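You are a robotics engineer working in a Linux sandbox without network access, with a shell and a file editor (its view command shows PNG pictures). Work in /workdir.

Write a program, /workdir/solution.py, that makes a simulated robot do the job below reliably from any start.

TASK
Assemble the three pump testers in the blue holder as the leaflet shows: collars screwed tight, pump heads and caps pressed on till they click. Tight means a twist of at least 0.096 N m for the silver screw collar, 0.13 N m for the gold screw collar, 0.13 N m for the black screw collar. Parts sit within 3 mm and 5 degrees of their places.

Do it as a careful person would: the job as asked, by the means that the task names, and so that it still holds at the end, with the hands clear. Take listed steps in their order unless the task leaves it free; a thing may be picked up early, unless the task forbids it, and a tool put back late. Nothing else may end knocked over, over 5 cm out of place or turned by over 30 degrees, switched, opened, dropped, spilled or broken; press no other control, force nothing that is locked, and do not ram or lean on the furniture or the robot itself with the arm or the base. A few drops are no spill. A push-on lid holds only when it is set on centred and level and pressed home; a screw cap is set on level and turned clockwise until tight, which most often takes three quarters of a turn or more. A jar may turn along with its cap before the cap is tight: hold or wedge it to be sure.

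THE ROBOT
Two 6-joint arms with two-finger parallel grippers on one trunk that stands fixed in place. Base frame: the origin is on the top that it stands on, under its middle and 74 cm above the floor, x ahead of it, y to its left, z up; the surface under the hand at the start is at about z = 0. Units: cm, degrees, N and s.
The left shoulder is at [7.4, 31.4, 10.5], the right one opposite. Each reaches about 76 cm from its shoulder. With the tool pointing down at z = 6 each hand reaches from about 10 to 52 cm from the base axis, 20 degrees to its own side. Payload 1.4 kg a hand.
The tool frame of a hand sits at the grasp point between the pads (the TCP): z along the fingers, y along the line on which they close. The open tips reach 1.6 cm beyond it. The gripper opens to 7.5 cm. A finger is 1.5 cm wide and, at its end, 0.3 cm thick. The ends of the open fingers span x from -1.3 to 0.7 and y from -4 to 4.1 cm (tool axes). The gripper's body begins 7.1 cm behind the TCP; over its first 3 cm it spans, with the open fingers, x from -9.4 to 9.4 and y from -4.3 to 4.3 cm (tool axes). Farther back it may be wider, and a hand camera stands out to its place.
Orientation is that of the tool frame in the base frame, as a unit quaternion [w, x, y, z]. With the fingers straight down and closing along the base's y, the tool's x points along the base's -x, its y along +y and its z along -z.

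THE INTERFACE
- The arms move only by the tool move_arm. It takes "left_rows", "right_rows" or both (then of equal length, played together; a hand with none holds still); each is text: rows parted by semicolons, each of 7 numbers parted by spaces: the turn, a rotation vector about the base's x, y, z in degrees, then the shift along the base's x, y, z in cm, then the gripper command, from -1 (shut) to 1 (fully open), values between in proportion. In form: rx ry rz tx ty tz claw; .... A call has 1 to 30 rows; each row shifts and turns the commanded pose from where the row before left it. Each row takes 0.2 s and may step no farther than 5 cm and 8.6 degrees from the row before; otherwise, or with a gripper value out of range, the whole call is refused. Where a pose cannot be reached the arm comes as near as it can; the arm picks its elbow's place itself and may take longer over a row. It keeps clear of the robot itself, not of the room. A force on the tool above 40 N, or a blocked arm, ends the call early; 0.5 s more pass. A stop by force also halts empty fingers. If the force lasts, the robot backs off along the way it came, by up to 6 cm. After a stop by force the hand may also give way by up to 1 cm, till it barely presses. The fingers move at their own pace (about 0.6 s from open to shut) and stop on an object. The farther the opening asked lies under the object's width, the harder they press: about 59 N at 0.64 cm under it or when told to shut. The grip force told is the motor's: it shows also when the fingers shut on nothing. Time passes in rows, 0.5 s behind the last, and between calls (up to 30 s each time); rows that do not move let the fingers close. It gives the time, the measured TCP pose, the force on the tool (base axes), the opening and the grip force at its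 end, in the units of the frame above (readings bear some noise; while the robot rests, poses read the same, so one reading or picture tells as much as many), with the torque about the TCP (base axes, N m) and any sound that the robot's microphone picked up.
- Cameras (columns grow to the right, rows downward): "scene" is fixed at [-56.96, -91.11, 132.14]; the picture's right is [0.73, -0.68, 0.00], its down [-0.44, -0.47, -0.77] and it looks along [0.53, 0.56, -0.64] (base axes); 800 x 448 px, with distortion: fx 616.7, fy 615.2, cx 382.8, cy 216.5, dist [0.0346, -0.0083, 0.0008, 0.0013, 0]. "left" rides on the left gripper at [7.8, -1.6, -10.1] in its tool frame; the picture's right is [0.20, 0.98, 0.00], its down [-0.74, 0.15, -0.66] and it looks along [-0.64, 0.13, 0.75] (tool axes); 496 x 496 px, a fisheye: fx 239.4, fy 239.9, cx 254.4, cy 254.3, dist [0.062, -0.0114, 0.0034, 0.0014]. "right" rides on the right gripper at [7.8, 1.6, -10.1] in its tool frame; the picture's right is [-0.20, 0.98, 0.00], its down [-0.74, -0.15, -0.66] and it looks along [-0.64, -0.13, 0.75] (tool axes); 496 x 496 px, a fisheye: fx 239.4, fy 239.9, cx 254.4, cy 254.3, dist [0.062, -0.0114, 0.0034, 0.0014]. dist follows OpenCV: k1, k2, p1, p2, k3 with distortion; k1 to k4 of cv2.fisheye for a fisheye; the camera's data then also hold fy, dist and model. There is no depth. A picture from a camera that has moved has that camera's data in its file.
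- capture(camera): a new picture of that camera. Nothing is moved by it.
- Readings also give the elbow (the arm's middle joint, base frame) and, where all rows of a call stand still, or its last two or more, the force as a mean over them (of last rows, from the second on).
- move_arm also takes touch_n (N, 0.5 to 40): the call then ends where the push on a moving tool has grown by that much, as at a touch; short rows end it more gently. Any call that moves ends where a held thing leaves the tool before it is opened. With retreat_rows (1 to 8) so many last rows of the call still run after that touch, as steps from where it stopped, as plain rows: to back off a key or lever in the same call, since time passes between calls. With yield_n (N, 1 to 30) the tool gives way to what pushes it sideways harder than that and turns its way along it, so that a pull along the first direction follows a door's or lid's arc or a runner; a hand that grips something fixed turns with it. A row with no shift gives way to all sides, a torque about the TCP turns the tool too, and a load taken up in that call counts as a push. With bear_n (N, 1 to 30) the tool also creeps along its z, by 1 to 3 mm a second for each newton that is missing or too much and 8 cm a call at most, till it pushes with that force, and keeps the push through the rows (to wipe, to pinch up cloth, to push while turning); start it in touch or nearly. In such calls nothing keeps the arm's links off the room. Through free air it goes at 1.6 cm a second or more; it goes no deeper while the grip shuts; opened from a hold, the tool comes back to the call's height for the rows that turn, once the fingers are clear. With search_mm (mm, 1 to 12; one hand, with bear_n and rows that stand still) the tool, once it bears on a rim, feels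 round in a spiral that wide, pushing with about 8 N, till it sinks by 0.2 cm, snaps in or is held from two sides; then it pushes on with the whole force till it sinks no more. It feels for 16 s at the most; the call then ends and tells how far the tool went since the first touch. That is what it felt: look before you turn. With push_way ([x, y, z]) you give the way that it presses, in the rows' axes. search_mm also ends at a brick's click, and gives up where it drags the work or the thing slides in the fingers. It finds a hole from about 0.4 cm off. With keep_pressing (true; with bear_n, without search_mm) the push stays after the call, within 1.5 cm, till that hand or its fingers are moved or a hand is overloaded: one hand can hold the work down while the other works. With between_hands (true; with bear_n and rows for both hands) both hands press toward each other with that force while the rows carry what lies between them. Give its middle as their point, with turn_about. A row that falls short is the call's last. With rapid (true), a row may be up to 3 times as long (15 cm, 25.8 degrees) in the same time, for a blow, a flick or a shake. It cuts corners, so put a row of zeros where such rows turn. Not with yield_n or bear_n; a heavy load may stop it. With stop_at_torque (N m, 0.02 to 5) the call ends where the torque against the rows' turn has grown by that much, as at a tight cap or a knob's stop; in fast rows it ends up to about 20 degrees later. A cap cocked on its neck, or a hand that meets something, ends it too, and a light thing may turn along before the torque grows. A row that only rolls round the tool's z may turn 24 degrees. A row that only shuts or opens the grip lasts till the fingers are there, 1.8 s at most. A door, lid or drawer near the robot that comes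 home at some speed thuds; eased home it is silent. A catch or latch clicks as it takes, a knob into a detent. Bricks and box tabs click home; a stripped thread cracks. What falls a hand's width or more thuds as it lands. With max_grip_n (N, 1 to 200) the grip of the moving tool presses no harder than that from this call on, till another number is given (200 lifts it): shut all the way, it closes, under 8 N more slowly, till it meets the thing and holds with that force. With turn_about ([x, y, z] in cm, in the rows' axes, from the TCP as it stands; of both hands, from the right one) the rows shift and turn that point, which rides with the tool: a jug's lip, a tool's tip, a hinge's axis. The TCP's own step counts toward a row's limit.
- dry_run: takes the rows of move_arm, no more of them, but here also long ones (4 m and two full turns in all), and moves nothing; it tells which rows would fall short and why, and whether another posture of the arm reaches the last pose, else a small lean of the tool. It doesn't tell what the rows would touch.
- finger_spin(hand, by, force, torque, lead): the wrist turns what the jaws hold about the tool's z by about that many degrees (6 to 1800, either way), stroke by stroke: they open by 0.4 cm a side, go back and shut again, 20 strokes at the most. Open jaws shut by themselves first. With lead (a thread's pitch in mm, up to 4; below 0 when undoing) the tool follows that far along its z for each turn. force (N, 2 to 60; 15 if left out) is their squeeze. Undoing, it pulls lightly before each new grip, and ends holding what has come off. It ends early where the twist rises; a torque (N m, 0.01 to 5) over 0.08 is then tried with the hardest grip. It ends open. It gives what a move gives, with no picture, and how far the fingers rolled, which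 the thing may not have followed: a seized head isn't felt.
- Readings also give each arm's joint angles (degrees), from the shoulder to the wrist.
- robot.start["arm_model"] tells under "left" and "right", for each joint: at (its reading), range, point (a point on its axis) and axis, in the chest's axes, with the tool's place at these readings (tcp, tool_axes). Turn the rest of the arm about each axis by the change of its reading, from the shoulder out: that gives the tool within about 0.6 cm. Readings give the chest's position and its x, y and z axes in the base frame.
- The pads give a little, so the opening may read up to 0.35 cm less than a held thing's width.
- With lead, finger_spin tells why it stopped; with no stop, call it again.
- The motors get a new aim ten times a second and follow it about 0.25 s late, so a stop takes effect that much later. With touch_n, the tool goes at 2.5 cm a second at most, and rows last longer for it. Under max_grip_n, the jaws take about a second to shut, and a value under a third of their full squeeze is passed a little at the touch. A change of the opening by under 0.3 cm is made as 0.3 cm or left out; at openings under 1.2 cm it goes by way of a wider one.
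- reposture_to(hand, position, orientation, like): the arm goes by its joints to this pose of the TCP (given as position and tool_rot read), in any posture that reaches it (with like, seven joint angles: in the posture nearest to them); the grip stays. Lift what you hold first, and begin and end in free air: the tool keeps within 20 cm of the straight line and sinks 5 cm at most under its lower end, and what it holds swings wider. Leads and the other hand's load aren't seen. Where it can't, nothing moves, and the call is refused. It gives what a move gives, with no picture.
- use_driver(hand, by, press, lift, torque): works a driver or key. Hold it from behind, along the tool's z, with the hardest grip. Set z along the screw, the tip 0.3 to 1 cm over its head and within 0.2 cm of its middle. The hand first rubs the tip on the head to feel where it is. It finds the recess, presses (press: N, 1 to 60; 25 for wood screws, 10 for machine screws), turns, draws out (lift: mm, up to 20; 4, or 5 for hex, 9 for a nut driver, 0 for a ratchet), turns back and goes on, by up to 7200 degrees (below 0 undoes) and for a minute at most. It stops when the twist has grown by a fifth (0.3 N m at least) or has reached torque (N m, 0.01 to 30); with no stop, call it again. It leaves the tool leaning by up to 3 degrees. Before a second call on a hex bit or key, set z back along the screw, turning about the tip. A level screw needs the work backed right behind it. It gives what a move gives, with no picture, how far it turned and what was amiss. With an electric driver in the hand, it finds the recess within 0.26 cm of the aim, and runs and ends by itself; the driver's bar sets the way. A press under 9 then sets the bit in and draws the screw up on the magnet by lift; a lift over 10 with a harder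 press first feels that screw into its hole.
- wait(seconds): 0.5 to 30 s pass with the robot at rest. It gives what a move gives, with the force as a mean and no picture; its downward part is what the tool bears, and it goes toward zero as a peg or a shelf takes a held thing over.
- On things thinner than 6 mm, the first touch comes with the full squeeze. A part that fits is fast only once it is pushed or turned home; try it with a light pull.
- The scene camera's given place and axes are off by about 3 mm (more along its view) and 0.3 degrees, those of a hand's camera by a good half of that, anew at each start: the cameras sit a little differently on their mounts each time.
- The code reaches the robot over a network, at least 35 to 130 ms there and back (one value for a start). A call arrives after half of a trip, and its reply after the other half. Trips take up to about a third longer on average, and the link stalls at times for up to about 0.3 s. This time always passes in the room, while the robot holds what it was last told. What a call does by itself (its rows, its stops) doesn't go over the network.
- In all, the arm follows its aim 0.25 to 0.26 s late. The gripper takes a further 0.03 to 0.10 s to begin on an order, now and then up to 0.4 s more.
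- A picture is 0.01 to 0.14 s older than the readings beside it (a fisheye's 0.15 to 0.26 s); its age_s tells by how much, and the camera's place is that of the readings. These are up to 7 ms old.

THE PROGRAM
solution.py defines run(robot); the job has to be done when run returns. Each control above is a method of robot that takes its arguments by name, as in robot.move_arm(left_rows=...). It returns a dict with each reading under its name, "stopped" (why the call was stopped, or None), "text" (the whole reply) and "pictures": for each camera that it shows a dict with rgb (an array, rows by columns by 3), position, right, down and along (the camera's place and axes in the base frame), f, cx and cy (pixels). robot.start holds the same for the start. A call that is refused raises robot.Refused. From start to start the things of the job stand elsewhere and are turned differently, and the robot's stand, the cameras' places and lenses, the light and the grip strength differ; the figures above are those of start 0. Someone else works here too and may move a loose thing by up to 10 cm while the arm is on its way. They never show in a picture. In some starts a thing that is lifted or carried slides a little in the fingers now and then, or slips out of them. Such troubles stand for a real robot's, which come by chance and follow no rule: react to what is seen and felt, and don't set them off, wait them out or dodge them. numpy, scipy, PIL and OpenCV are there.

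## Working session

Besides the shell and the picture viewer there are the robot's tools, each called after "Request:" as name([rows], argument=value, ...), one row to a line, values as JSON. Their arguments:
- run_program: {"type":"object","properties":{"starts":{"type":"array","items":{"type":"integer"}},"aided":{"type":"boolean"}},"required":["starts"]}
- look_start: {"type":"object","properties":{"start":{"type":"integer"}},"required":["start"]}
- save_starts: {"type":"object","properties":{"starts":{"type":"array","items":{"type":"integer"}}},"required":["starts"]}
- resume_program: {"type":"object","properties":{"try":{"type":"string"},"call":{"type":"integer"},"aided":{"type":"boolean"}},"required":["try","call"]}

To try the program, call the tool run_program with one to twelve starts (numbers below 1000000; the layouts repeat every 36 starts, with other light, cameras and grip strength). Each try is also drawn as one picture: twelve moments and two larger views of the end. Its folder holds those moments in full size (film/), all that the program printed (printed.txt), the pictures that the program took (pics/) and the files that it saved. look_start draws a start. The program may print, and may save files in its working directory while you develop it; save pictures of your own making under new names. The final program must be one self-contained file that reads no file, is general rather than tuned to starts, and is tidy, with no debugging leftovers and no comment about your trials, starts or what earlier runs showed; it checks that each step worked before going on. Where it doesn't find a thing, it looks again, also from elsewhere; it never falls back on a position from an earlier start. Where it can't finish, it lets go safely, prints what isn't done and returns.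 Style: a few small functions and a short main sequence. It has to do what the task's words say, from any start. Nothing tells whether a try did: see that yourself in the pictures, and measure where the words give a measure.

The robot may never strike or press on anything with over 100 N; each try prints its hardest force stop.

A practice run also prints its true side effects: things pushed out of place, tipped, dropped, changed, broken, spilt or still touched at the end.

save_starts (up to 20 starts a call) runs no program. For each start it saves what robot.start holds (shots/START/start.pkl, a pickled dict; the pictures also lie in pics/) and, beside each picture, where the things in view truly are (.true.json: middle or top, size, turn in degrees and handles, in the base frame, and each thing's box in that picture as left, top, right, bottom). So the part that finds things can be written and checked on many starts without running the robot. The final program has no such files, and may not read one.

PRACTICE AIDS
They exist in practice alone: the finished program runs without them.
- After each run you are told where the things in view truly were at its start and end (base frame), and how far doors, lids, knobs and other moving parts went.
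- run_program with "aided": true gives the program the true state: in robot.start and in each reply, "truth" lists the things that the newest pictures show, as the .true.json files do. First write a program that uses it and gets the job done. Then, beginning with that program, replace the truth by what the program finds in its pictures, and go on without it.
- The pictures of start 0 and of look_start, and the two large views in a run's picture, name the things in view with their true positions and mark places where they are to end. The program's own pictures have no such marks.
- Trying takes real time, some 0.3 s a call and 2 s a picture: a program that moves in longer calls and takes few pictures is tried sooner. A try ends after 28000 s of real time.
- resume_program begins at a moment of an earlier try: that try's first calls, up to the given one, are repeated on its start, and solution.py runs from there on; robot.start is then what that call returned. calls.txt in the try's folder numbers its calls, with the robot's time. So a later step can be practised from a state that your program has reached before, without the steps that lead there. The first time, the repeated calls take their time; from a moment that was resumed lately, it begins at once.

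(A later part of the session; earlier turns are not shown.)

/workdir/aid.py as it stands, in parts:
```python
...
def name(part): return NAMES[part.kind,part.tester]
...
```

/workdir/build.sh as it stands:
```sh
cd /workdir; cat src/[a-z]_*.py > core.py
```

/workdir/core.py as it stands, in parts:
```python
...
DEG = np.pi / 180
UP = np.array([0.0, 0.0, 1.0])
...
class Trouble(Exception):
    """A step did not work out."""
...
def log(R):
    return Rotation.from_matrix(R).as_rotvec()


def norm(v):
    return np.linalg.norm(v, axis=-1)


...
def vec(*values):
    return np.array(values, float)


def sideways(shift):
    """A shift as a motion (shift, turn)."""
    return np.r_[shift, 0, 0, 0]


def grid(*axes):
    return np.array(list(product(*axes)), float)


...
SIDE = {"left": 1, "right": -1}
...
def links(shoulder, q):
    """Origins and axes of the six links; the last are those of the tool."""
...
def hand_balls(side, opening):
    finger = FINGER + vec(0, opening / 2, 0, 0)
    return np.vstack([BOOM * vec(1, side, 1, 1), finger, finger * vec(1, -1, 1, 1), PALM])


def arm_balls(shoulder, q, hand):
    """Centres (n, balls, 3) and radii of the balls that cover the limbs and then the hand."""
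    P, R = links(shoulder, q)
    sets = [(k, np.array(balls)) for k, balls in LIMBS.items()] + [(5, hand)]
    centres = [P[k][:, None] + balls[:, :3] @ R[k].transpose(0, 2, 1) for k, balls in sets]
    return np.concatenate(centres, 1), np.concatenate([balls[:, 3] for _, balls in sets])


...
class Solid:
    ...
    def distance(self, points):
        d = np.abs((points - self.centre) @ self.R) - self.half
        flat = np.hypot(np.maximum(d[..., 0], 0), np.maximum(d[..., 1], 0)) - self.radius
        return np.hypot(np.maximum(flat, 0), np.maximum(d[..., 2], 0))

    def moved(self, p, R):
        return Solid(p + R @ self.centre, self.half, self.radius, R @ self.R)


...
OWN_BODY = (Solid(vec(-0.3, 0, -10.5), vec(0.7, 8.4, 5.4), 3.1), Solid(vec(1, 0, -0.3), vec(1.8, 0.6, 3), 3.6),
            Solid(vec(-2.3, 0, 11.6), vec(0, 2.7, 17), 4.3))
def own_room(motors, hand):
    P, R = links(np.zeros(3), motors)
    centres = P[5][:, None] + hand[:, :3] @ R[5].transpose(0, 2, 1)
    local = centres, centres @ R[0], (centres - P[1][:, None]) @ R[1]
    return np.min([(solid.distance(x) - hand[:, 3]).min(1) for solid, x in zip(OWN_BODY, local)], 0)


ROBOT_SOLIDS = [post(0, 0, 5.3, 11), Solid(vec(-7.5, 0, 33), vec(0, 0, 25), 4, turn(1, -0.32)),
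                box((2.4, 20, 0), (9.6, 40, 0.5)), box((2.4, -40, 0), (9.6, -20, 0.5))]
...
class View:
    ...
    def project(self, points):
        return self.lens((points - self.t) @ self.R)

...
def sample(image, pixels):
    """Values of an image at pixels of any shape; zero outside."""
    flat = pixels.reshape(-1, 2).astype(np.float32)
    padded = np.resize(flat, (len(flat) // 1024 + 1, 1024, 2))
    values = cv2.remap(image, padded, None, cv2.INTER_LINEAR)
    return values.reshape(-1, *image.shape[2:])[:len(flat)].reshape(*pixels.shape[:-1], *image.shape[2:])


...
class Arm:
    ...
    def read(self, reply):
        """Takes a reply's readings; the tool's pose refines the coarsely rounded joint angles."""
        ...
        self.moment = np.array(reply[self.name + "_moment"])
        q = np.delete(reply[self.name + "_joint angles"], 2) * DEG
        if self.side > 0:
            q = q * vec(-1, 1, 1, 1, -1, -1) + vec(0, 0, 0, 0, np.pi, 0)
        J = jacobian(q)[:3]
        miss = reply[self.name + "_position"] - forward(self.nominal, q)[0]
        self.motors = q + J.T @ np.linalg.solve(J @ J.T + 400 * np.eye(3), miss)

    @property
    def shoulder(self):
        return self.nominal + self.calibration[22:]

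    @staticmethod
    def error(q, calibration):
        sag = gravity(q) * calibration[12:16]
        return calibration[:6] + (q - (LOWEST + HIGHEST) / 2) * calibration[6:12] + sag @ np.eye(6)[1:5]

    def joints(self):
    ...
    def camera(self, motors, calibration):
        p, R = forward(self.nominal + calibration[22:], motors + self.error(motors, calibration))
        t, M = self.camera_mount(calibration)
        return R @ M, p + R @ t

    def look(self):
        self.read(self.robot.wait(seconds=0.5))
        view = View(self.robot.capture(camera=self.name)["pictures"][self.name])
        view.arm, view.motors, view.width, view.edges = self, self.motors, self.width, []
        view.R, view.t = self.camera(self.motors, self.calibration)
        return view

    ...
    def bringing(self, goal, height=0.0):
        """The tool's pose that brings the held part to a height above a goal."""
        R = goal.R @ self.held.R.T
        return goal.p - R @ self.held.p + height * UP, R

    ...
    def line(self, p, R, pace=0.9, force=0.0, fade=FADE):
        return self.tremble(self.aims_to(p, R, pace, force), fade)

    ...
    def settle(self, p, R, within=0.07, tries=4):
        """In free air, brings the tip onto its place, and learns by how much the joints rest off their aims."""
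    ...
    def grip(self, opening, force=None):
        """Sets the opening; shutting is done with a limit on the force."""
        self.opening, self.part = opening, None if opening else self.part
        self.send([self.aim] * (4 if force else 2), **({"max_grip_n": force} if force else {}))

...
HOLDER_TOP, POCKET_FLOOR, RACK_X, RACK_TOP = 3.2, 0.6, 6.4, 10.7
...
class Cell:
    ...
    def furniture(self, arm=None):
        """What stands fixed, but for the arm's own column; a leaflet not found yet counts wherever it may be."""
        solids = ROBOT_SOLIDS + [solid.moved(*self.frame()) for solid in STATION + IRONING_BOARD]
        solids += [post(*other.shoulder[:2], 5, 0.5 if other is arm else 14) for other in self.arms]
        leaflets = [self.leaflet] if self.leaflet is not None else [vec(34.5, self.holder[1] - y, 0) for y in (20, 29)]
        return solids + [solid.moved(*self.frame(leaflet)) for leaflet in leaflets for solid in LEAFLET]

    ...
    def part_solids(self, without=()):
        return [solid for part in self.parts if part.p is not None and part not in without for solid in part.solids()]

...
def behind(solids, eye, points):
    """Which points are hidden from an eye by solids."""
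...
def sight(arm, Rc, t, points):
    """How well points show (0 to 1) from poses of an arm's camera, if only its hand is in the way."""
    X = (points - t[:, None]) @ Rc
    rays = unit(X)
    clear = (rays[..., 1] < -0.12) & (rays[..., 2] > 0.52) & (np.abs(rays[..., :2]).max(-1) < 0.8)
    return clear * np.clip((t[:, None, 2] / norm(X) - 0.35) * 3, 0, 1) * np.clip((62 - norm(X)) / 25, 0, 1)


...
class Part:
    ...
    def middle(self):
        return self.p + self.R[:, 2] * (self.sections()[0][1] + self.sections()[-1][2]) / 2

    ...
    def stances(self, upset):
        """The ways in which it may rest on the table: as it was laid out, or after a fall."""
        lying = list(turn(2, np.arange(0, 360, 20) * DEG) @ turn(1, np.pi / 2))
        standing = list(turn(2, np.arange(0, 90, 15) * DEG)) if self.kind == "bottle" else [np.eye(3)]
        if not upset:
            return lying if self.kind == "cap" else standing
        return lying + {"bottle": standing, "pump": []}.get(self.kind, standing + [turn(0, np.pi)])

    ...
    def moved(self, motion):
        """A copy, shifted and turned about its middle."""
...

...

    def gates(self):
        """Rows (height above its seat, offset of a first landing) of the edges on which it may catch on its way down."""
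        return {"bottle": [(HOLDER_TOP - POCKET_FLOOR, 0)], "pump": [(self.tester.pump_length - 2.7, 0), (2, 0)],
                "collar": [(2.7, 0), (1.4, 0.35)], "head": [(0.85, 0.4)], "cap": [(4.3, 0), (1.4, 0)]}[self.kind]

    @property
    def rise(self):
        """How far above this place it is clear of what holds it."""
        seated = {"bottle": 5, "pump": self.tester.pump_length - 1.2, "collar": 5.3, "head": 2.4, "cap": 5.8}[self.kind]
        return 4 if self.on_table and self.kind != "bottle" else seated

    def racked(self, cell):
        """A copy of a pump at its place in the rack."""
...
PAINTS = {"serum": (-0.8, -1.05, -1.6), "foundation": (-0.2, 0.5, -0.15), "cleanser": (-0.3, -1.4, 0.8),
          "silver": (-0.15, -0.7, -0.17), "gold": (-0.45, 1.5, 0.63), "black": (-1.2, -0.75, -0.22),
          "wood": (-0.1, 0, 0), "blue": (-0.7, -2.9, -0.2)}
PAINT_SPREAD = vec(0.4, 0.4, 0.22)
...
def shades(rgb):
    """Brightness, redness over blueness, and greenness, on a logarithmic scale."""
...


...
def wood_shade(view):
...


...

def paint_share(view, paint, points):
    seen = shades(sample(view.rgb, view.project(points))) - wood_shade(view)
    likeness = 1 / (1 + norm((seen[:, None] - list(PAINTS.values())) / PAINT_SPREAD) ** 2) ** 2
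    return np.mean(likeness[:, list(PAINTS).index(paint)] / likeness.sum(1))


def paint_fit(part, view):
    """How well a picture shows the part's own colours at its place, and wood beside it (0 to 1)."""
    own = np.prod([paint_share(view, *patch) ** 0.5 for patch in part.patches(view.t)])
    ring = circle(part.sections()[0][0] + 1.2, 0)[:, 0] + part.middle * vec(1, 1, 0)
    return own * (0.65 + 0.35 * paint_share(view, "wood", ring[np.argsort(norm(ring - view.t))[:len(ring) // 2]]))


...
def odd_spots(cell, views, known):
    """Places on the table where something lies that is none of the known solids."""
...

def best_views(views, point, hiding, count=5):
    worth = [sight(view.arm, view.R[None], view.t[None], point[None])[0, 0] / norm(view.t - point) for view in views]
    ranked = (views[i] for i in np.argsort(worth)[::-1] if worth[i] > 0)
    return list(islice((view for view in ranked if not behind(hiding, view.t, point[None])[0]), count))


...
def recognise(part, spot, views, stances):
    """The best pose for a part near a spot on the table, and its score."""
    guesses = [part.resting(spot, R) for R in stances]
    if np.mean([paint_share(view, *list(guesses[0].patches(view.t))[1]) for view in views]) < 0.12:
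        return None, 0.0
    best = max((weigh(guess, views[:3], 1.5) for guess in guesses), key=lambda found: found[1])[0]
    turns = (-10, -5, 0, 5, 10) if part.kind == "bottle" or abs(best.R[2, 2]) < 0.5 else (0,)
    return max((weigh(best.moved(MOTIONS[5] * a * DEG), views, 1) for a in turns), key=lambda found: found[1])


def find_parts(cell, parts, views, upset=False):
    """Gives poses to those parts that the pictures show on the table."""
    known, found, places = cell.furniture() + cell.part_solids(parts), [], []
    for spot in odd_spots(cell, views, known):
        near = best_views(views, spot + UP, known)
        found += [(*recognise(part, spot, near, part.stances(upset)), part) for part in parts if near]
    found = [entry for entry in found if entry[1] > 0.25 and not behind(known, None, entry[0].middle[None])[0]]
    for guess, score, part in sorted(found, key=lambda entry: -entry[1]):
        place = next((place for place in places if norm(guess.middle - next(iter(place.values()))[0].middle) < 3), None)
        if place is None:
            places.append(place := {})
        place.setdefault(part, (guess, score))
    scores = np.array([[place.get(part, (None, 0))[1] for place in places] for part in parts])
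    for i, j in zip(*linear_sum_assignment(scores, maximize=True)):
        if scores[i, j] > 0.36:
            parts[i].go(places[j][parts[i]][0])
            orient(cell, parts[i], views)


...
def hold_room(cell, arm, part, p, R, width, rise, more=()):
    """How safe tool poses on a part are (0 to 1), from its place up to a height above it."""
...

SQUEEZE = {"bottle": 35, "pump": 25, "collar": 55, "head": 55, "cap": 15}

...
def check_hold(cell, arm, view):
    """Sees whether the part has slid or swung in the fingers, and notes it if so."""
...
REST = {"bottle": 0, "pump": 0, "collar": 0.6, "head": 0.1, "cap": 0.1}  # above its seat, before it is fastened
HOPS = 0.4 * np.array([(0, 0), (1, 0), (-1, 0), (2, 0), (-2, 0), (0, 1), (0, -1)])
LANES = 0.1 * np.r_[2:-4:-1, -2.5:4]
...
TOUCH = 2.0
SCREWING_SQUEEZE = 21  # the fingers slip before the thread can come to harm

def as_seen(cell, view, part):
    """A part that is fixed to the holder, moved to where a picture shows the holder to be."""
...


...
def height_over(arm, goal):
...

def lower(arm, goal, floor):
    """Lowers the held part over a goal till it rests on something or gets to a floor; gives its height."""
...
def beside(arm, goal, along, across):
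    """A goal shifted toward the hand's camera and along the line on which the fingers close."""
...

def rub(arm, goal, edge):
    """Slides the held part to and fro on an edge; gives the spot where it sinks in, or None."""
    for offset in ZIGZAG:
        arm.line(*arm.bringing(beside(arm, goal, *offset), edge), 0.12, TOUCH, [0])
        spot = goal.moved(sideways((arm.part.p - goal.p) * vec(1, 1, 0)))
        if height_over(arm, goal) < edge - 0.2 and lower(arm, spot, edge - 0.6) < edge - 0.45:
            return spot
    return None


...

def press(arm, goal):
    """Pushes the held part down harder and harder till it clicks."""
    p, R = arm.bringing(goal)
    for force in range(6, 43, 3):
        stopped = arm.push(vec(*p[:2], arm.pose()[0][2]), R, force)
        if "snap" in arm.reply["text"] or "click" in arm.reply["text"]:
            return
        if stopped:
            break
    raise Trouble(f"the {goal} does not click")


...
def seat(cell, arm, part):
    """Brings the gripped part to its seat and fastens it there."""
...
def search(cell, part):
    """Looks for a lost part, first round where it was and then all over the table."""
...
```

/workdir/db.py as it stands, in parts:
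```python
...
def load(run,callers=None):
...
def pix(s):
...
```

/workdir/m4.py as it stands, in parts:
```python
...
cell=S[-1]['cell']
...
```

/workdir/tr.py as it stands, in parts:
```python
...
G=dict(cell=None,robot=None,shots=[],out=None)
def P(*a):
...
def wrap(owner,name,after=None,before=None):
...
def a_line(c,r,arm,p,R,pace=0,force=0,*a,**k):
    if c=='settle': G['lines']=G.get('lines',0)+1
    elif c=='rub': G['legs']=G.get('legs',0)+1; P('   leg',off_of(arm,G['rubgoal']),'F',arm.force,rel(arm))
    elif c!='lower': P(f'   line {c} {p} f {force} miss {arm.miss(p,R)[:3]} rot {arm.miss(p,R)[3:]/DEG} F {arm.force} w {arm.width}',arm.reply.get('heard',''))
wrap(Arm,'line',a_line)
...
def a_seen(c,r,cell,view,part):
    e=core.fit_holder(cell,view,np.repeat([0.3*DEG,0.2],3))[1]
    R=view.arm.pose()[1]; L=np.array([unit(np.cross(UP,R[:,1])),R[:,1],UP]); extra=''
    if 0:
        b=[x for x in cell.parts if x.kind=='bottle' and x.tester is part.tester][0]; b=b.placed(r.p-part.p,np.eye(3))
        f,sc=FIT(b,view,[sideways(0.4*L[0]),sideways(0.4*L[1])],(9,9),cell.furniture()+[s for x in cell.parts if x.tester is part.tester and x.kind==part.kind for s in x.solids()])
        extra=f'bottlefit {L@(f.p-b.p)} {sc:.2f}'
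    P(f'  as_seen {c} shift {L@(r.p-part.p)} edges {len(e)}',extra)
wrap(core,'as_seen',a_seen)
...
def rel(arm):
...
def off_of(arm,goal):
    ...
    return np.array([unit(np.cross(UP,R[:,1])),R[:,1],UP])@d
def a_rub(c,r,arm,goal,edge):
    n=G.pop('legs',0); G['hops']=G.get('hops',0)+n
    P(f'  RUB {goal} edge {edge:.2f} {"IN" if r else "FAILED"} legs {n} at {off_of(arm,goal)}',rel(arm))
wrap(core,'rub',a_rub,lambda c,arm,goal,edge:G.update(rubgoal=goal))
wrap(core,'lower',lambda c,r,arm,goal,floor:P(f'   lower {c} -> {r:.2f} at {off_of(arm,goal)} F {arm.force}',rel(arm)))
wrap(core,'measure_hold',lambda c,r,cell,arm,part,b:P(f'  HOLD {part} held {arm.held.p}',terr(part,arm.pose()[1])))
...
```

```bash
cd /workdir
python3 - <<'E'
s=open('src/g_skills.py').read()
a=s.index('HOPS = 0.4'); b=s.index('SCREWING_SQUEEZE =')
s=s[:a]+'''HOPS = sorted(grid(range(-5, 6), range(-2, 3)) @ [(1, 0), (0.5, 0.87)], key=lambda hop: norm(hop * vec(1, 1.4)))[:23]
'''+s[b:]
a=s.index('def rub('); b=s.index('def press(')
s=s[:a]+'''def room_over(cell, arm, goal, height):
    p, R = arm.bringing(goal, height)
    return hold_room(cell, arm, goal, p[None], R[None], arm.width, 0.5)[0]


def gauge(cell, arm, goal):
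    """The goal as it is seen from close by, at the height felt by touching the held part down beside the opening."""
    aside, height = goal.ledge()
    arm.settle(*arm.bringing(goal, height + 0.9), 0.3, 2)
    seen = as_seen(cell, arm.look(), goal)
    ledge = max((beside(arm, seen, 0, way * aside) for way in (1, -1)), key=lambda spot: room_over(cell, arm, spot, height))
    arm.settle(*arm.bringing(ledge, height + 0.9), 0.15, 2)
    error = lower(arm, ledge, height - 1) - height
    arm.line(*arm.bringing(ledge, height + error + 0.6), fade=[0])
    return seen.moved(sideways(error * UP)) if error > -1 else seen


def peck(arm, goal, gate, drop):
    """Lowers the held part gently from just above an edge."""
    arm.settle(*arm.bringing(goal, gate + 0.25 + drop / 3), 0.1, 2)
    lower(arm, goal, gate - 0.7 * drop)


def feel_in(cell, arm, goal, gate, drop, play):
    """Gets the held part past an edge, trying ever farther to the side; gives the goal as it was felt."""
    for k, hop in enumerate(hop for hop in HOPS if play * norm(hop) < 1.1):
        aim = beside(arm, goal, *play * hop)
        peck(arm, aim, gate, drop)
        if height_over(arm, aim) < gate - drop / 2 or k % 4 == 1:
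            check_hold(cell, arm, arm.look())
        if height_over(arm, aim) < gate - drop / 2:
            return aim
        if room_over(cell, arm, goal, gate) <= 0:
            raise Trouble(f"the {goal} has tilted in the fingers")
        arm.line(*arm.bringing(aim, gate + 0.25 + drop / 3), fade=[0])
    raise Trouble(f"the {goal} does not go in")


def insert(cell, arm, goal):
    """Lowers the held part till it rests in its seat; gives the seat as it was felt."""
    rest = REST[goal.kind]
    cell.tried.append((str(goal), arm, *arm.bringing(goal)))
    arm.grip(0, max(SQUEEZE[goal.kind], 36))
    seen = gauge(cell, arm, goal) if goal.kind != "pump" else None
    for gate in goal.gates():
        if goal.kind == "pump":
            arm.settle(*arm.bringing(goal, gate[0] + 0.9), 0.3, 2)
            seen = as_seen(cell, arm.look(), goal)
        felt = feel_in(cell, arm, seen, *gate)
    if lower(arm, felt, rest - 0.5) > rest + 0.45:
        arm.line(*arm.bringing(felt, rest), 0.5, 8)
    if height_over(arm, felt) > rest + 0.9:
        raise Trouble(f"the {goal} does not go all the way down")
    return felt


'''+s[b:]
s=s.replace('"pump": 25,','"pump": 45,')
open('src/g_skills.py','w').write(s)
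s=open('src/d_parts.py').read()
a=s.index('    def gates('); b=s.index('    @property\n    def rise')
s=s[:a]+'''    def gates(self):
        """Rows (height above its seat, free drop below, play) of the edges on which it may catch on its way down."""
        return {"bottle": [(HOLDER_TOP - POCKET_FLOOR, 1.6, 0.22)], "pump": [(self.tester.pump_length - 2.7, 2, 0.5), (2, 2, 0.25)],
                "collar": [(2.7, 1.1, 0.45), (1.4, 0.8, 0.26)], "head": [(0.85, 0.75, 0.26)],
                "cap": [(4.3, 1.2, 0.45), (1.4, 1.2, 0.26)]}[self.kind]

    def ledge(self):
        """How far aside of its seat it is sure to land on what stands there, and at what height above the seat."""
        return {"bottle": (0.7, HOLDER_TOP - POCKET_FLOOR), "collar": (self.tester.collar / 2 - 0.05, 3.97),
                "head": (0.5, 0.85), "cap": (self.tester.collar / 2 - 0.1, 4.3)}[self.kind]

'''+s[b:]
open('src/d_parts.py','w').write(s)
s=open('tr.py').read()
a=s.index('def a_rub('); b=s.index("wrap(core,'lower'")
s=s[:a]+'''def a_peck(c,r,arm,goal,gate,drop):
    d=off_of(arm,goal); ok=d[2]<gate-drop/2; G['hops']+=not ok
    P(f'  PECK {goal} gate {gate:.2f} -> {d[2]-gate:.2f} {ok} at {off_of(arm,G["seen"])[:2]}',rel(arm))
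wrap(core,'peck',a_peck)
wrap(core,'feel_in',before=lambda c,cell,arm,goal,*a:G.update(seen=goal))
def a_gauge(c,r,cell,arm,goal):
    G['e']=(r.p-G['as_seen'].p)[2]; P(f'  GAUGE {goal} e {G["e"]:.2f}',rel(arm))
wrap(core,'gauge',a_gauge)
def a_insert(c,r,cell,arm,goal):
    P(f'  INSERTED {goal} {arm.name} e {G.pop("e",0):.2f} at {off_of(arm,G["as_seen"])} hops {G["hops"]}',rel(arm))
wrap(core,'insert',a_insert)
'''+s[b:]
s=s.replace("""    elif c=='rub': G['legs']=G.get('legs',0)+1; P('   leg',off_of(arm,G['rubgoal']),'F',arm.force,rel(arm))\n""","")
s=s.replace("    P(f'  as_seen {c} shift","    G['as_seen']=r\n    P(f'  as_seen {c} shift")
open('tr.py','w').write(s)
E
sh build.sh; python3 -c "
import core,numpy as np
print(np.round(core.HOPS,2).tolist())"; cat m4.py; cat db.py | head -60; sed -n '/cleanser head right/,$p' runs/027_start67/trace.txt | grep '!!' | cut -c1-420 | head -8
```

```text
[[0.0, 0.0], [-1.0, 0.0], [1.0, 0.0], [-0.5, 0.87], [-0.5, -0.87], [0.5, 0.87], [0.5, -0.87], [-1.5, 0.87], [-1.5, -0.87], [1.5, 0.87], [1.5, -0.87], [-2.0, 0.0], [2.0, 0.0], [0.0, 1.74], [0.0, -1.74], [-1.0, 1.74], [-1.0, -1.74], [1.0, 1.74], [1.0, -1.74], [-2.5, 0.87], [-2.5, -0.87], [2.5, 0.87], [2.5, -0.87]]
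from db import *
import core,sys
run=sys.argv[1]; name=sys.argv[2]
S=load(run,('calibrate_arm','survey'))[:int(sys.argv[3])]
cell=S[-1]['cell']
last=load(run)[-1]['cell']
for s in S:
    v=pix(s); v.arm=last.arms[s['arm']=='right']; v.R,v.t=v.arm.camera(v.motors,v.arm.calibration)
views=[s['v'] for s in S]; cell=last
part=[p for p in cell.parts if str(p)==name][0]
T=None
for s in S[::-1]:
    if aid.name(part) in s['truth']: x=s['truth'][aid.name(part)]; break
T=np.array(x['centre'])-load(run)[-1]['off']; print(T,x['yaw'])
known=cell.furniture()
spots=odd_spots(cell,views,known); d=norm((spots-T)[:,:2]); print(len(spots),'nearest',np.argsort(d)[:3],np.sort(d)[:3])
g=part.resting(T,turn(2,x['yaw']*DEG)); near=best_views(views,T*vec(1,1,0)+UP,known)
ims=[]
for v in near:
    f,sc=fit(g,v,0.6*MOTIONS[:2],(9,9))
    print('%.2f'%sc,'paint %.2f'%paint_fit(f,v),[(round(paint_share(v,*p),2),(shades(sample(v.rgb,v.project(p[1])))-wood_shade(v)).mean(0).round(2)) for p in g.patches(v.t)],wood_shade(v))
    u=v.project(T).astype(int); im=cv2.copyMakeBorder(np.uint8(v.rgb),70,70,70,70,0)[u[1]:u[1]+140,u[0]:u[0]+140]; ims.append(cv2.resize(im,(280,280)))
for i in np.argsort(d)[:2]: r=recognise(part,spots[i],best_views(views,spots[i]+UP,known),part.stances(False)); print(r[1],r[0] and r[0].middle)
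cv2.imwrite('v/a.png',np.hstack(ims)[...,::-1])
"""load the recorded shots of a traced run"""
import pickle,cv2,glob
from ov import *
import tr as _tr
import importlib,core
def load(run,callers=None):
    out=[]
    files=sorted((f for f in glob.glob(f'runs/{run}/pics/*.png') if '/000_' not in f),key=lambda f:int(f.split('/')[-1].split('_')[0]))
    S=pickle.load(open(f'runs/{run}/shots.pkl','rb')); files=files[len(files)-len(S):]
    for s,f in zip(S,files):
        assert f.endswith(s['arm']+'.png'); f=[f]
        if callers and s['caller'] not in callers: continue
        s['cell']=cell=_tr.unlight(s['cell']); v=View.__new__(View); v.__dict__.update(s['view']); del v.n
        v.arm=cell.arms[s['arm']=='right']; s['file']=f[0]; s['v']=v; s['run']=run
        s['p']=cell.parts[s['part']] if s['part'] is not None else None
        out.append(s)
    return out
def pix(s):
    v=s['v']; v.rgb=cv2.imread(s['file'])[...,::-1].astype(np.float32); v.field=v.wood=None; return v
def tpos(s,part=None):
    x=s['truth'].get(aid.name(part or s['p'])); return np.array(x['centre'])-s['off'],x
[877 1455]   !! stops so far: 1, the hardest at 40 N | stopped: None
[878 1462]   !! stops so far: 1, the hardest at 40 N | stopped: None
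[879 1463]   !! right hand out of reach, approached as far as the arm can: row 2 (row 2: the arm would meet the other arm; short by 0.9 cm and 2.0 degrees)|stops so far: 1, the hardest at 40 N | stopped: None
[880 1463]   !! stops so far: 1, the hardest at 40 N | stopped: None
[881 1464]   !! right hand out of reach, approached as far as the arm can: row 1 (row 1: the arm would meet the other arm; short by 0.5 cm and 0.0 degrees)|stops so far: 1, the hardest at 40 N | stopped: None
[882 1471]   !! right hand out of reach, approached as far as the arm can: row 1 (row 1: the arm would meet the other arm; short by 1.1 cm and 3.0 degrees)|stops so far: 1, the hardest at 40 N | stopped: None
[883 1472]   !! stops so far: 1, the hardest at 40 N | stopped: None
[884 1473]   !! right hand out of reach, approached as far as the arm can: row 2 (row 2: the arm would meet the other arm; short by 0.6 cm and 1.0 degrees)|stops so far: 1, the hardest at 40 N | stopped: None
```

```bash
cd /workdir
python3 - <<'E'
s=open('src/e_sight.py').read()
a=s.index('def paint_share('); b=s.index('def paint_fit(')
s=s[:a]+'''def paint_shares(view, paint, points):
    """For each point, the chance that what shows there has the paint."""
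    seen = shades(sample(view.rgb, view.project(points))) - wood_shade(view)
    likeness = 1 / (1 + norm((seen[:, None] - np.float32(list(PAINTS.values()))) / PAINT_SPREAD) ** 2) ** 2
    return likeness[:, list(PAINTS).index(paint)] / likeness.sum(1)


'''+s[b:]
s=s.replace('paint_share(view, *patch) ** 0.5','paint_shares(view, *patch).mean() ** 0.5')
s=s.replace('''paint_share(view, "wood", ring[np.argsort(norm(ring - view.t))[:len(ring) // 2]]))''','''paint_shares(view, "wood", ring[np.argsort(norm(ring - view.t))[:len(ring) // 2]]).mean())''')
s=s.replace('np.mean([paint_share(view, *list(','np.mean([paint_shares(view, *list(')
a=s.index('def best_views(')
s=s[:a]+'''def painted_spots(cell, part, views, known):
    """The places on the table at which the pictures agree best on the part's paint."""
    xs, ys = np.arange(2, 56, 0.5), cell.holder[1] + np.arange(-58, 57, 0.5)
    paint, height = (part.tester.bottle, 2.5) if part.kind == "bottle" else (part.tester.colour, 0.9)
    points = grid(xs, ys, [height])
    total, weight = np.zeros((2, len(points)))
    for view in views:
        quality = sight(view.arm, view.R[None], view.t[None], points)[0]
        total[quality > 0] += quality[quality > 0] * paint_shares(view, paint, points[quality > 0]) if quality.any() else 0
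        weight += quality
    free = np.min([solid.distance(points) for solid in known], 0) > 0.7
    share = cv2.GaussianBlur((free * total / (weight + 0.3)).reshape(len(xs), -1), (0, 0), height)
    peaks = np.flatnonzero((share == maximum_filter(share, 7)) & (share > 0.15))
    return points[peaks[np.argsort(-share.flat[peaks])[:4]]]


'''+s[a:]
s=s.replace('''    for spot in odd_spots(cell, views, known):
        near = best_views(views, spot + UP, known)
        found += [(*recognise(part, spot, near, part.stances(upset)), part) for part in parts if near]
''','''    hints = [(spot, parts) for spot in odd_spots(cell, views, known)]
    hints += [(spot, [part]) for part in parts for spot in painted_spots(cell, part, views, known)]
    for spot, likely in hints:
        near = best_views(views, vec(*spot[:2], 1.3), known)
        found += [(*recognise(part, spot, near, part.stances(upset)), part) for part in likely if near]
''')
open('src/e_sight.py','w').write(s)
E
sh build.sh
cat > n2.py <<'E'
from db import *
import core,sys,time
for run in sys.argv[1:]:
    A=load(run); S=[]
    for s in A:
        if s['caller'] in('calibrate_arm','survey') and s['cell'].leaflet is None: S.append(s)
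    later=[s for s in A if s['cell'].leaflet is not None][0]; cell=later['cell']
    for s in S:
        v=pix(s); v.arm=cell.arms[s['arm']=='right']; v.R,v.t=v.arm.camera(v.motors,v.arm.calibration)
    views=[s['v'] for s in S]; T=S[-1]['truth']; off=later['off']
    parts=[p for p in cell.parts if p.kind!='pump']
    for p in parts: p.p=None; p.sureness=0
    known=cell.furniture()+cell.part_solids(parts); t=time.time(); out=[]
    for p in parts:
        if aid.name(p) not in T: continue
        sp=painted_spots(cell,p,views,known); d=norm((sp-(np.array(T[aid.name(p)]['centre'])-off))[:,:2])
        out.append(f'{p.tester.colour[0]}{p.kind[:2]} {d.argmin() if len(d) else -1}:{d.min() if len(d) else 99:.1f}')
    t1=time.time()-t; t=time.time()
    find_parts(cell,parts,views)
    print(run,len(views),'%.0fs %.0fs'%(t1,time.time()-t),*out)
    print('    ',[None if p.p is None else round(float(norm(p.middle-(np.array(T[aid.name(p)]['centre'])-off))),1) for p in parts if aid.name(p) in T],flush=True)
E
(python3 n2.py 027_start44 027_start42 023_start8 > o1.txt 2>&1 &  python3 n2.py 027_start62 027_start67 023_start19 > o2.txt 2>&1; wait); cat o1.txt o2.txt
```

```text
027_start44 28 3s 22s sbo 0:0.2 gbo 0:0.8 bbo 0:4.0 sco 0:14.7 gco 0:0.7 bco 0:0.8 she 2:19.6 ghe 1:0.2 bhe 1:0.2 sca 2:1.7 gca 2:2.6 bca 0:31.1
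     [0.1, 0.2, 0.3, 0.2, 0.2, 0.1, 0.1, 0.0, 0.2, 0.1, 0.1, 0.1]
027_start42 29 3s 27s sbo 0:0.3 gbo 0:0.4 bbo 0:1.1 sco 3:0.7 gco 0:0.8 bco 0:0.6 she 1:10.8 ghe 1:0.3 bhe 1:8.7 sca 0:1.1 gca 2:2.5 bca 0:8.9
     [0.1, 0.3, 0.2, 0.2, 0.1, 0.3, 14.9, 0.1, 0.2, 0.2, 0.3, 0.2]
023_start8 28 3s 26s sbo 0:0.7 gbo 0:0.6 bbo 1:0.5 sco 0:13.6 gco 0:0.8 bco 0:1.3 she 1:19.8 ghe 1:0.2 bhe 1:0.3 sca 1:1.0 gca 3:1.9 bca 0:30.7
     [0.1, 0.2, 0.3, 0.2, 0.4, 0.1, 0.1, 0.0, 0.1, 0.1, 0.1, 0.1]
027_start62 28 3s 22s sbo 0:1.0 gbo 0:0.1 bbo 0:0.4 sco 3:0.6 gco 0:0.8 bco 0:0.4 she 2:9.5 ghe 1:0.6 bhe 1:0.4 sca 1:1.9 gca 2:2.4 bca 0:10.3
     [0.1, 0.4, 0.1, 0.1, 0.1, 0.2, 0.4, 0.2, 0.1, 0.1, 0.2, 0.2]
027_start67 29 3s 24s sbo 0:2.4 gbo 0:0.1 bbo 0:0.2 sco 1:20.8 gco 0:0.7 bco 1:0.6 she 3:0.5 ghe 1:0.8 bhe 0:0.2 sca 0:1.1 gca 2:2.0 bca 3:2.1
     [0.2, 0.2, 0.2, 0.1, 0.2, 0.3, 0.0, 0.1, 0.1, 0.0, 0.1, 0.1]
023_start19 28 3s 26s sbo 0:2.0 gbo 0:1.4 bbo 0:0.4 sco 0:18.3 gco 0:0.6 bco 0:0.3 she 3:0.0 ghe 1:0.5 bhe 3:0.3 sca 0:1.5 gca 2:1.9 bca 2:31.3
     [0.2, 0.2, 0.1, 0.2, 0.1, 0.2, 0.2, 0.2, 0.1, 0.1, 0.1, 0.2]
```

```bash
cd /workdir; grep -A16 "holder \[" runs/027_start42/trace.txt | cut -c1-120; python3 m4.py 027_start42 "serum head" 29 2>&1 | tail -12 | cut -c1-250
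```

```text
[98 146] holder [26.05 13.22 -0.  ] off [ 0.55 -0.22  0.  ] leaflet [ 39.25 -12.78  -0.02] 29
[98 146]    serum bottle [26.25 -7.78  4.1 ] T-B [-0.  -0.1  0. ] tilt 0/0 6.1
[98 146]    foundation bottle [ 15.25 -29.53   4.6 ] T-B [-0.1   0.25  0.  ] tilt 0/0 3.5
[98 146]    cleanser bottle [ 17.   -11.28   5.3 ] T-B [-0.15  0.    0.  ] tilt 0/0 4.4
[98 146]    serum pump [32.49 38.21  8.45] T-B [-0.04  0.01  0.05] tilt 0/0 0.0
[98 146]    foundation pump [32.5  50.21  7.95] T-B [-0.06  0.01  0.05] tilt 0/0 0.0
[98 146]    cleanser pump [32.5  44.21  7.25] T-B [-0.05  0.01  0.05] tilt 0/0 0.0
[98 146]    serum collar [ 23.   -16.78   0.9 ] T-B [0.15 0.2  0.  ] tilt 0/0 0.0
[98 146]    foundation collar [11.5  16.47  0.9 ] T-B [-0.05 -0.05  0.  ] tilt 0/0 0.0
[98 146]    cleanser collar [33.75 -0.78  0.9 ] T-B [0.3 0.1 0. ] tilt 0/0 0.0
[98 146]    serum head [30.75 33.72  0.8 ] T-B [  1.7 -14.8   0. ] tilt 0/0 0.0
[98 146]    foundation head [17.75 15.47  0.8 ] T-B [0.1  0.05 0.  ] tilt 0/0 0.0
[98 146]    cleanser head [12.5  25.22  0.8 ] T-B [ 0.15 -0.1   0.  ] tilt 0/0 0.0
[98 146]    serum cap [16.    0.47  1.44] T-B [ 0.05  0.05 -0.04] tilt 90/90 13.7
[98 146]    foundation cap [25.   56.22  1.59] T-B [-0.15  0.3   0.01] tilt 90/90 12.0
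[98 146]    cleanser cap [32.25  7.97  1.74] T-B [0.2  0.05 0.06] tilt 90/90 11.3
[98 146] PICK serum bottle left at [26.25 -7.78  4.1 ] grasp 0 pitch 15 spin 0 score 0.99  T-B [-0.  -0.1  0. ] tilt 0/0
[32.45 18.92  0.8 ] -5.0
41 nearest [10 34  5] [ 0.45  9.58 10.2 ]
Traceback (most recent call last):
  File "/workdir/m4.py", line 21, in <module>
    print('%.2f'%sc,'paint %.2f'%paint_fit(f,v),[(round(paint_share(v,*p),2),(shades(sample(v.rgb,v.project(p[1])))-wood_shade(v)).mean(0).round(2)) for p in g.patches(v.t)],wood_shade(v))
                                                        ^^^^^^^^^^^
NameError: name 'paint_share' is not defined. Did you mean: 'paint_shares'?
```

```bash
cd /workdir; sed -i 's/round(paint_share(v,\*p),2)/round(float(paint_shares(v,*p).mean()),2)/' m4.py; python3 m4.py 027_start42 "serum head" 29 2>&1 | tail -9 | cut -c1-250
```

```text
[32.45 18.92  0.8 ] -5.0
41 nearest [10 34  5] [ 0.45  9.58 10.2 ]
0.67 paint 0.39 [(0.46, array([ 0.03, -0.59, -0.08], dtype=float32)), (0.58, array([ 0.75, -1.41, -0.22], dtype=float32))] [4.81 1.55 0.32]
0.07 paint 0.17 [(0.49, array([-0.47, -1.48, -0.2 ], dtype=float32)), (0.84, array([-0.3 , -0.64, -0.15], dtype=float32))] [4.79 1.64 0.34]
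0.35 paint 0.59 [(0.92, array([-0.17, -0.79, -0.2 ], dtype=float32)), (0.93, array([-0.08, -0.8 , -0.18], dtype=float32))] [4.78 1.65 0.35]
0.17 paint 0.54 [(0.83, array([-0.22, -0.88, -0.19], dtype=float32)), (0.87, array([-0.18, -0.68, -0.14], dtype=float32))] [4.76 1.66 0.34]
-0.01 paint 0.12 [(0.48, array([-0.3 , -1.62, -0.19], dtype=float32)), (0.85, array([-0.16, -0.64, -0.15], dtype=float32))] [4.78 1.53 0.32]
0.4420562365076891 [32.25 18.97  0.8 ]
0.0 None
```

View /workdir/v/a.png

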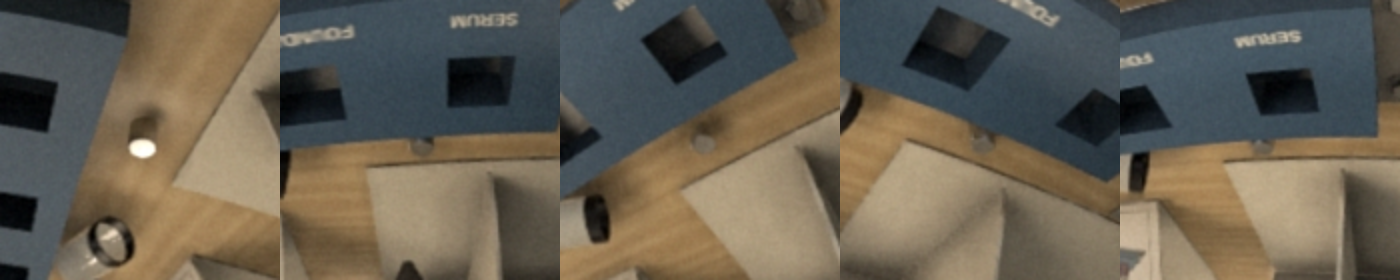

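```bash
cd /workdir
python3 - <<'E'
s=open('src/e_sight.py').read()
s=s.replace('''    found = [entry for entry in found if entry[1] > 0.25 and not behind(known, None, entry[0].middle[None])[0]]
''','''    found = [(guess, score, part) for guess, score, part in found
             if score > 0.25 and min(solid.distance(guess.middle * vec(1, 1, 0.1)) for solid in known) > 0.6]
''')
s=s.replace('''        total[quality > 0] += quality[quality > 0] * paint_shares(view, paint, points[quality > 0]) if quality.any() else 0
        weight += quality
''','''        total += quality * paint_shares(view, paint, points)
        weight += quality
''')
open('src/e_sight.py','w').write(s)
E
sh build.sh; python3 n2.py 027_start42; cat m1.py; python3 - <<'E'
import pickle,numpy as np,re
from core import *
np.set_printoptions(precision=1,suppress=True,linewidth=200)
L=pickle.load(open('runs/027_start67/log.pkl','rb'))
for e in L:
    if e['n']>=877 and e['name']=='move_arm':
        r=e['r']; m=re.search(r'would meet ([a-z \']*)',r['text'])
        print(e['n'],m and m.group(1),np.array(r['right_position']),np.array(r['right_joint angles']),np.array(r['left_joint angles']))
E
```

```text
027_start42 29 6s 30s sbo 0:0.3 gbo 0:0.4 bbo 0:1.1 sco 3:0.7 gco 0:0.8 bco 0:0.6 she 1:10.8 ghe 1:0.3 bhe 1:8.7 sca 0:1.1 gca 2:2.5 bca 0:8.9
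     [0.1, 0.3, 0.2, 0.2, 0.1, 0.3, 0.2, 0.1, 0.2, 0.2, 0.3, 0.2]
import sys,time
from core import *
import core,aid,dv,os
from fake import Fake
from truth import truth
np.set_printoptions(precision=1,suppress=True,linewidth=200)
for i in map(int,sys.argv[1:]):
    r=Fake(i); cell=Cell(r); T=truth(i); T.update(dv.load(f'cells/{i}.pkl')[1] if os.path.exists(f'cells/{i}.pkl') else {}); h=aid.true_holder(T); cell.holder=vec(h[0],h[1],0); aid.fill(cell,T); cell.unknown_height=0
    if any(p.p is None for p in cell.parts): print(i,'missing',[str(p) for p in cell.parts if p.p is None]); cell.parts=[p for p in cell.parts if p.p is not None]
    out=[] if cell.leaflet is not None else ['no leaflet']; t=time.time()
    for n in range(30):
        left=[p for p in cell.parts if not p.done]
        if not left: break
        try:
            early=hemmed_in(cell) if not any(p.done for p in cell.parts) else None
            part,m=early or choose(cell,[p for p in left if p.kind==left[0].kind])
        except Trouble as e: out.append(f'FAIL {e} {left[0].middle}'); left[0].done=True; continue
        if m.goal.on_table or m.score<0.5: out.append(f'{part}{" E" if early else ""} {m.arm.name} {m.score:.2f} at {part.middle}'+(f' -> {m.goal.middle}' if m.goal.on_table else ''))
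        part.go(m.goal); part.done=not m.goal.on_table
    print(i,f'{time.time()-t:.0f}s',*out,sep='\n    ',flush=True)
877 None [ 17.9 -47.9  21.5] [-54.6 -42.6   0.  120.2  54.9  91.   -4.9] [-54.1 -41.6   0.  118.7  56.7  91.1   4.8]
878 None [18.3 25.1 11.5] [ 72.   46.5   0.   47.7  52.6  61.1 -44.3] [-54.2 -41.6   0.  118.8  56.6  91.1   4.8]
879 the other arm [13.8 27.   7.5] [ 75.6  52.4   0.   46.3  51.6  55.1 -52.9] [-54.2 -41.6   0.  118.8  56.6  91.1   4.8]
880 None [13.9 27.1  7.6] [ 75.5  52.4   0.   46.2  51.6  55.  -53.1] [-54.2 -41.6   0.  118.8  56.6  91.1   4.8]
881 the other arm [13.4 26.5  7.4] [ 75.8  52.4   0.   46.1  53.3  55.  -53.5] [-54.2 -41.6   0.  118.8  56.6  91.1   4.8]
882 the other arm [13.4 26.6  7.5] [ 75.9  52.3   0.   46.   53.3  55.  -53.5] [-54.2 -41.6   0.  118.9  56.6  91.1   4.8]
883 None [13.4 26.5  7.8] [ 75.9  51.9   0.   46.1  53.3  55.  -53.4] [-54.2 -41.6   0.  118.9  56.6  91.1   4.8]
884 the other arm [13.3 26.8 10.8] [ 75.9  51.1   0.   41.7  56.5  54.8 -53.8] [-54.2 -41.7   0.  118.9  56.6  91.1   4.8]
885 None [13.3 26.9  7. ] [ 75.5  53.1   0.   46.3  52.   52.8 -54.6] [-54.2 -41.7   0.  119.   56.6  91.1   4.8]
888 the other arm [13.2 26.9  7. ] [ 75.5  53.2   0.   46.3  52.   52.8 -54.6] [-54.3 -41.7   0.  119.   56.6  91.1   4.8]
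889 the other arm [12.6 26.5  3.2] [ 76.   54.1   0.   52.5  47.3  52.6 -56. ] [-54.3 -41.7   0.  119.   56.6  91.1   4.8]
890 None [12.6 26.4  3.2] [ 76.   54.    0.   52.5  47.4  52.6 -56. ] [-54.3 -41.7   0.  119.   56.6  91.1   4.8]
891 the robot's body [12.3 26.3  5.1] [ 76.3  51.7   0.   52.8  48.5  52.9 -56.3] [-54.3 -41.7   0.  119.   56.6  91.1   4.8]
892 the other arm [13.6 26.8 10.6] [ 75.9  49.5   0.   45.2  53.1  56.2 -49.9] [-54.3 -41.7   0.  119.   56.5  91.1   4.8]
893 None [13.6 26.8 10.6] [ 75.9  49.4   0.   45.3  53.1  56.2 -49.9] [-54.3 -41.7   0.  119.1  56.5  91.1   4.8]
894 None [13.4 26.1 12.9] [ 75.9  50.2   0.   38.2  60.2  55.9 -50.6] [-54.3 -41.7   0.  119.1  56.5  91.1   4.8]
895 the other arm [13.4 26.8  6.7] [ 75.6  53.1   0.   46.7  51.8  53.8 -53.9] [-54.3 -41.7   0.  119.1  56.5  91.    4.8]
896 None [13.4 26.9  6.7] [ 75.6  53.    0.   47.2  51.3  53.6 -54. ] [-54.3 -41.7   0.  119.1  56.5  91.    4.8]
897 the other arm [12.9 26.   6.7] [ 75.9  52.9   0.   46.5  54.6  53.6 -55. ] [-54.3 -41.7   0.  119.1  56.5  91.    4.8]
898 the other arm [12.8 26.1  6.8] [ 76.   52.8   0.   46.3  54.6  53.6 -55. ] [-54.3 -41.7   0.  119.1  56.5  91.    4.7]
```

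```bash
cd /workdir; cat > n3.py <<'E'
import pickle,numpy as np,re,glob
from core import *
np.set_printoptions(precision=1,suppress=True,linewidth=200)
def mot(r,name):
    q=np.delete(r[name+'_joint angles'],2)*DEG
    return q*vec(-1,1,1,1,-1,-1)+vec(0,0,0,0,np.pi,0) if name=='left' else q
for f in sorted(glob.glob('runs/*/log.pkl')):
  L=pickle.load(open(f,'rb'))
  for e in L:
    r=e['r']; m=re.search(r"(left|right) hand out of reach.*?would meet (the other arm|the robot's body)",r.get('text',''))
    if not m: continue
    a=m.group(1); b='left' if a=='right' else 'right'
    q,qo=mot(r,a),mot(r,b); sh,so=vec(6,30*SIDE[a],10.5),vec(6,30*SIDE[b],10.5)
    hand=hand_balls(SIDE[a],r[a+'_width']); c,rad=arm_balls(sh,q[None],hand); c=c[0]
    P,R=links(so,qo); local=c-so,(c-so)@R[0],(c-P[1])@R[1]
    ds=[s.distance(x)-rad for s,x in zip(OWN_BODY,local)]
    co,ro=arm_balls(so,qo[None],hand_balls(SIDE[b],7.5)); D=norm(c[:,None]-co[0])-rad[:,None]-ro
    dr=[s.distance(c)-rad for s in ROBOT_SOLIDS[:2]]
    print(f[5:16],e['n'],a,m.group(2),'| foot/shoulder/upper',[(round(d.min(),1),int(d.argmin())) for d in ds],'balls %.1f'%D.min(),np.unravel_index(D.argmin(),D.shape),'trunk',[(round(d.min(),1),int(d.argmin())) for d in dr],'own %.1f'%own_room(q[None],hand)[0])
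print(len(rad))
E
python3 n3.py | sed 's/np.float64//g;s/np.int64//g' | cut -c1-220 | awk 'NR%1==0' | tail -30
```

```text
023_start8/ 956 left the robot's body | foot/shoulder/upper [((46.0), 0), ((51.2), 1), ((32.5), 3)] balls 35.3 ((3), (3)) trunk [((22.2), 0), ((21.2), 3)] own -0.5
023_start8/ 957 left the robot's body | foot/shoulder/upper [((46.0), 0), ((51.2), 1), ((32.5), 3)] balls 35.3 ((3), (3)) trunk [((22.2), 0), ((21.2), 3)] own -0.5
023_start8/ 958 left the robot's body | foot/shoulder/upper [((46.0), 0), ((51.2), 1), ((32.5), 3)] balls 35.3 ((3), (3)) trunk [((22.2), 0), ((21.2), 3)] own -0.5
023_start8/ 959 left the robot's body | foot/shoulder/upper [((46.0), 0), ((51.2), 1), ((32.5), 3)] balls 35.3 ((3), (3)) trunk [((22.2), 0), ((21.2), 3)] own -0.5
023_start8/ 966 left the robot's body | foot/shoulder/upper [((45.9), 0), ((51.1), 1), ((32.2), 3)] balls 34.9 ((3), (3)) trunk [((22.0), 0), ((20.8), 3)] own -0.8
023_start8/ 967 left the robot's body | foot/shoulder/upper [((45.9), 0), ((51.1), 1), ((32.2), 3)] balls 34.9 ((3), (3)) trunk [((22.0), 0), ((20.8), 3)] own -0.8
023_start8/ 968 left the robot's body | foot/shoulder/upper [((45.9), 0), ((51.1), 1), ((32.2), 3)] balls 34.9 ((3), (3)) trunk [((22.0), 0), ((20.8), 3)] own -0.8
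023_start8/ 969 left the robot's body | foot/shoulder/upper [((45.9), 0), ((51.1), 1), ((32.2), 3)] balls 34.9 ((3), (3)) trunk [((22.0), 0), ((20.8), 3)] own -0.8
023_start8/ 976 left the robot's body | foot/shoulder/upper [((46.2), 0), ((51.5), 0), ((33.2), 2)] balls 36.0 ((3), (3)) trunk [((22.4), 0), ((21.9), 3)] own -0.4
023_start8/ 977 left the robot's body | foot/shoulder/upper [((46.2), 0), ((51.5), 0), ((33.2), 2)] balls 36.0 ((3), (3)) trunk [((22.4), 0), ((21.9), 3)] own -0.4
023_start8/ 978 left the robot's body | foot/shoulder/upper [((46.2), 0), ((51.5), 0), ((33.2), 2)] balls 36.0 ((3), (3)) trunk [((22.4), 0), ((21.9), 3)] own -0.4
023_start8/ 979 left the robot's body | foot/shoulder/upper [((46.2), 0), ((51.5), 0), ((33.2), 2)] balls 36.0 ((3), (3)) trunk [((22.4), 0), ((21.9), 3)] own -0.4
023_start8/ 986 left the robot's body | foot/shoulder/upper [((46.0), 0), ((51.3), 0), ((32.7), 3)] balls 35.5 ((3), (3)) trunk [((22.2), 0), ((21.4), 3)] own -0.5
023_start8/ 987 left the robot's body | foot/shoulder/upper [((46.0), 0), ((51.3), 0), ((32.7), 3)] balls 35.5 ((3), (3)) trunk [((22.2), 0), ((21.4), 3)] own -0.5
023_start8/ 988 left the robot's body | foot/shoulder/upper [((46.0), 0), ((51.3), 0), ((32.7), 3)] balls 35.5 ((3), (3)) trunk [((22.2), 0), ((21.4), 3)] own -0.5
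027_start67 879 right the other arm | foot/shoulder/upper [((2.4), 16), ((2.2), 18), ((-0.5), 20)] balls 1.1 ((32), (0)) trunk [((11.7), 1), ((9.4), 3)] own 23.5
027_start67 881 right the other arm | foot/shoulder/upper [((2.0), 16), ((2.2), 18), ((-0.5), 23)] balls 0.9 ((32), (0)) trunk [((11.6), 1), ((9.3), 3)] own 23.3
027_start67 882 right the other arm | foot/shoulder/upper [((2.0), 16), ((2.1), 18), ((-0.5), 23)] balls 0.9 ((32), (0)) trunk [((11.6), 1), ((9.3), 3)] own 23.3
027_start67 884 right the other arm | foot/shoulder/upper [((4.3), 17), ((2.0), 16), ((-0.4), 18)] balls 1.7 ((29), (0)) trunk [((11.9), 1), ((9.5), 3)] own 22.9
027_start67 888 right the other arm | foot/shoulder/upper [((1.7), 16), ((1.9), 18), ((-0.7), 23)] balls 1.0 ((32), (0)) trunk [((11.5), 2), ((9.3), 3)] own 23.5
027_start67 889 right the other arm | foot/shoulder/upper [((0.8), 23), ((0.9), 32), ((-1.4), 32)] balls 1.5 ((32), (0)) trunk [((11.1), 2), ((9.0), 3)] own 24.0
027_start67 891 right the robot's body | foot/shoulder/upper [((0.5), 18), ((1.7), 29), ((-1.4), 32)] balls 0.6 ((32), (0)) trunk [((11.7), 1), ((9.2), 3)] own 23.9
027_start67 892 right the other arm | foot/shoulder/upper [((4.3), 17), ((2.1), 18), ((-0.4), 18)] balls 1.8 ((29), (0)) trunk [((12.2), 1), ((9.8), 3)] own 23.3
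027_start67 895 right the other arm | foot/shoulder/upper [((1.7), 16), ((2.0), 29), ((-0.6), 23)] balls 1.0 ((32), (0)) trunk [((11.5), 2), ((9.3), 3)] own 23.5
027_start67 897 right the other arm | foot/shoulder/upper [((1.2), 16), ((2.1), 18), ((-0.7), 29)] balls 0.8 ((32), (0)) trunk [((11.5), 2), ((9.2), 3)] own 23.2
027_start67 898 right the other arm | foot/shoulder/upper [((1.2), 16), ((2.0), 18), ((-0.8), 29)] balls 0.7 ((32), (0)) trunk [((11.5), 1), ((9.2), 3)] own 23.2
61
```

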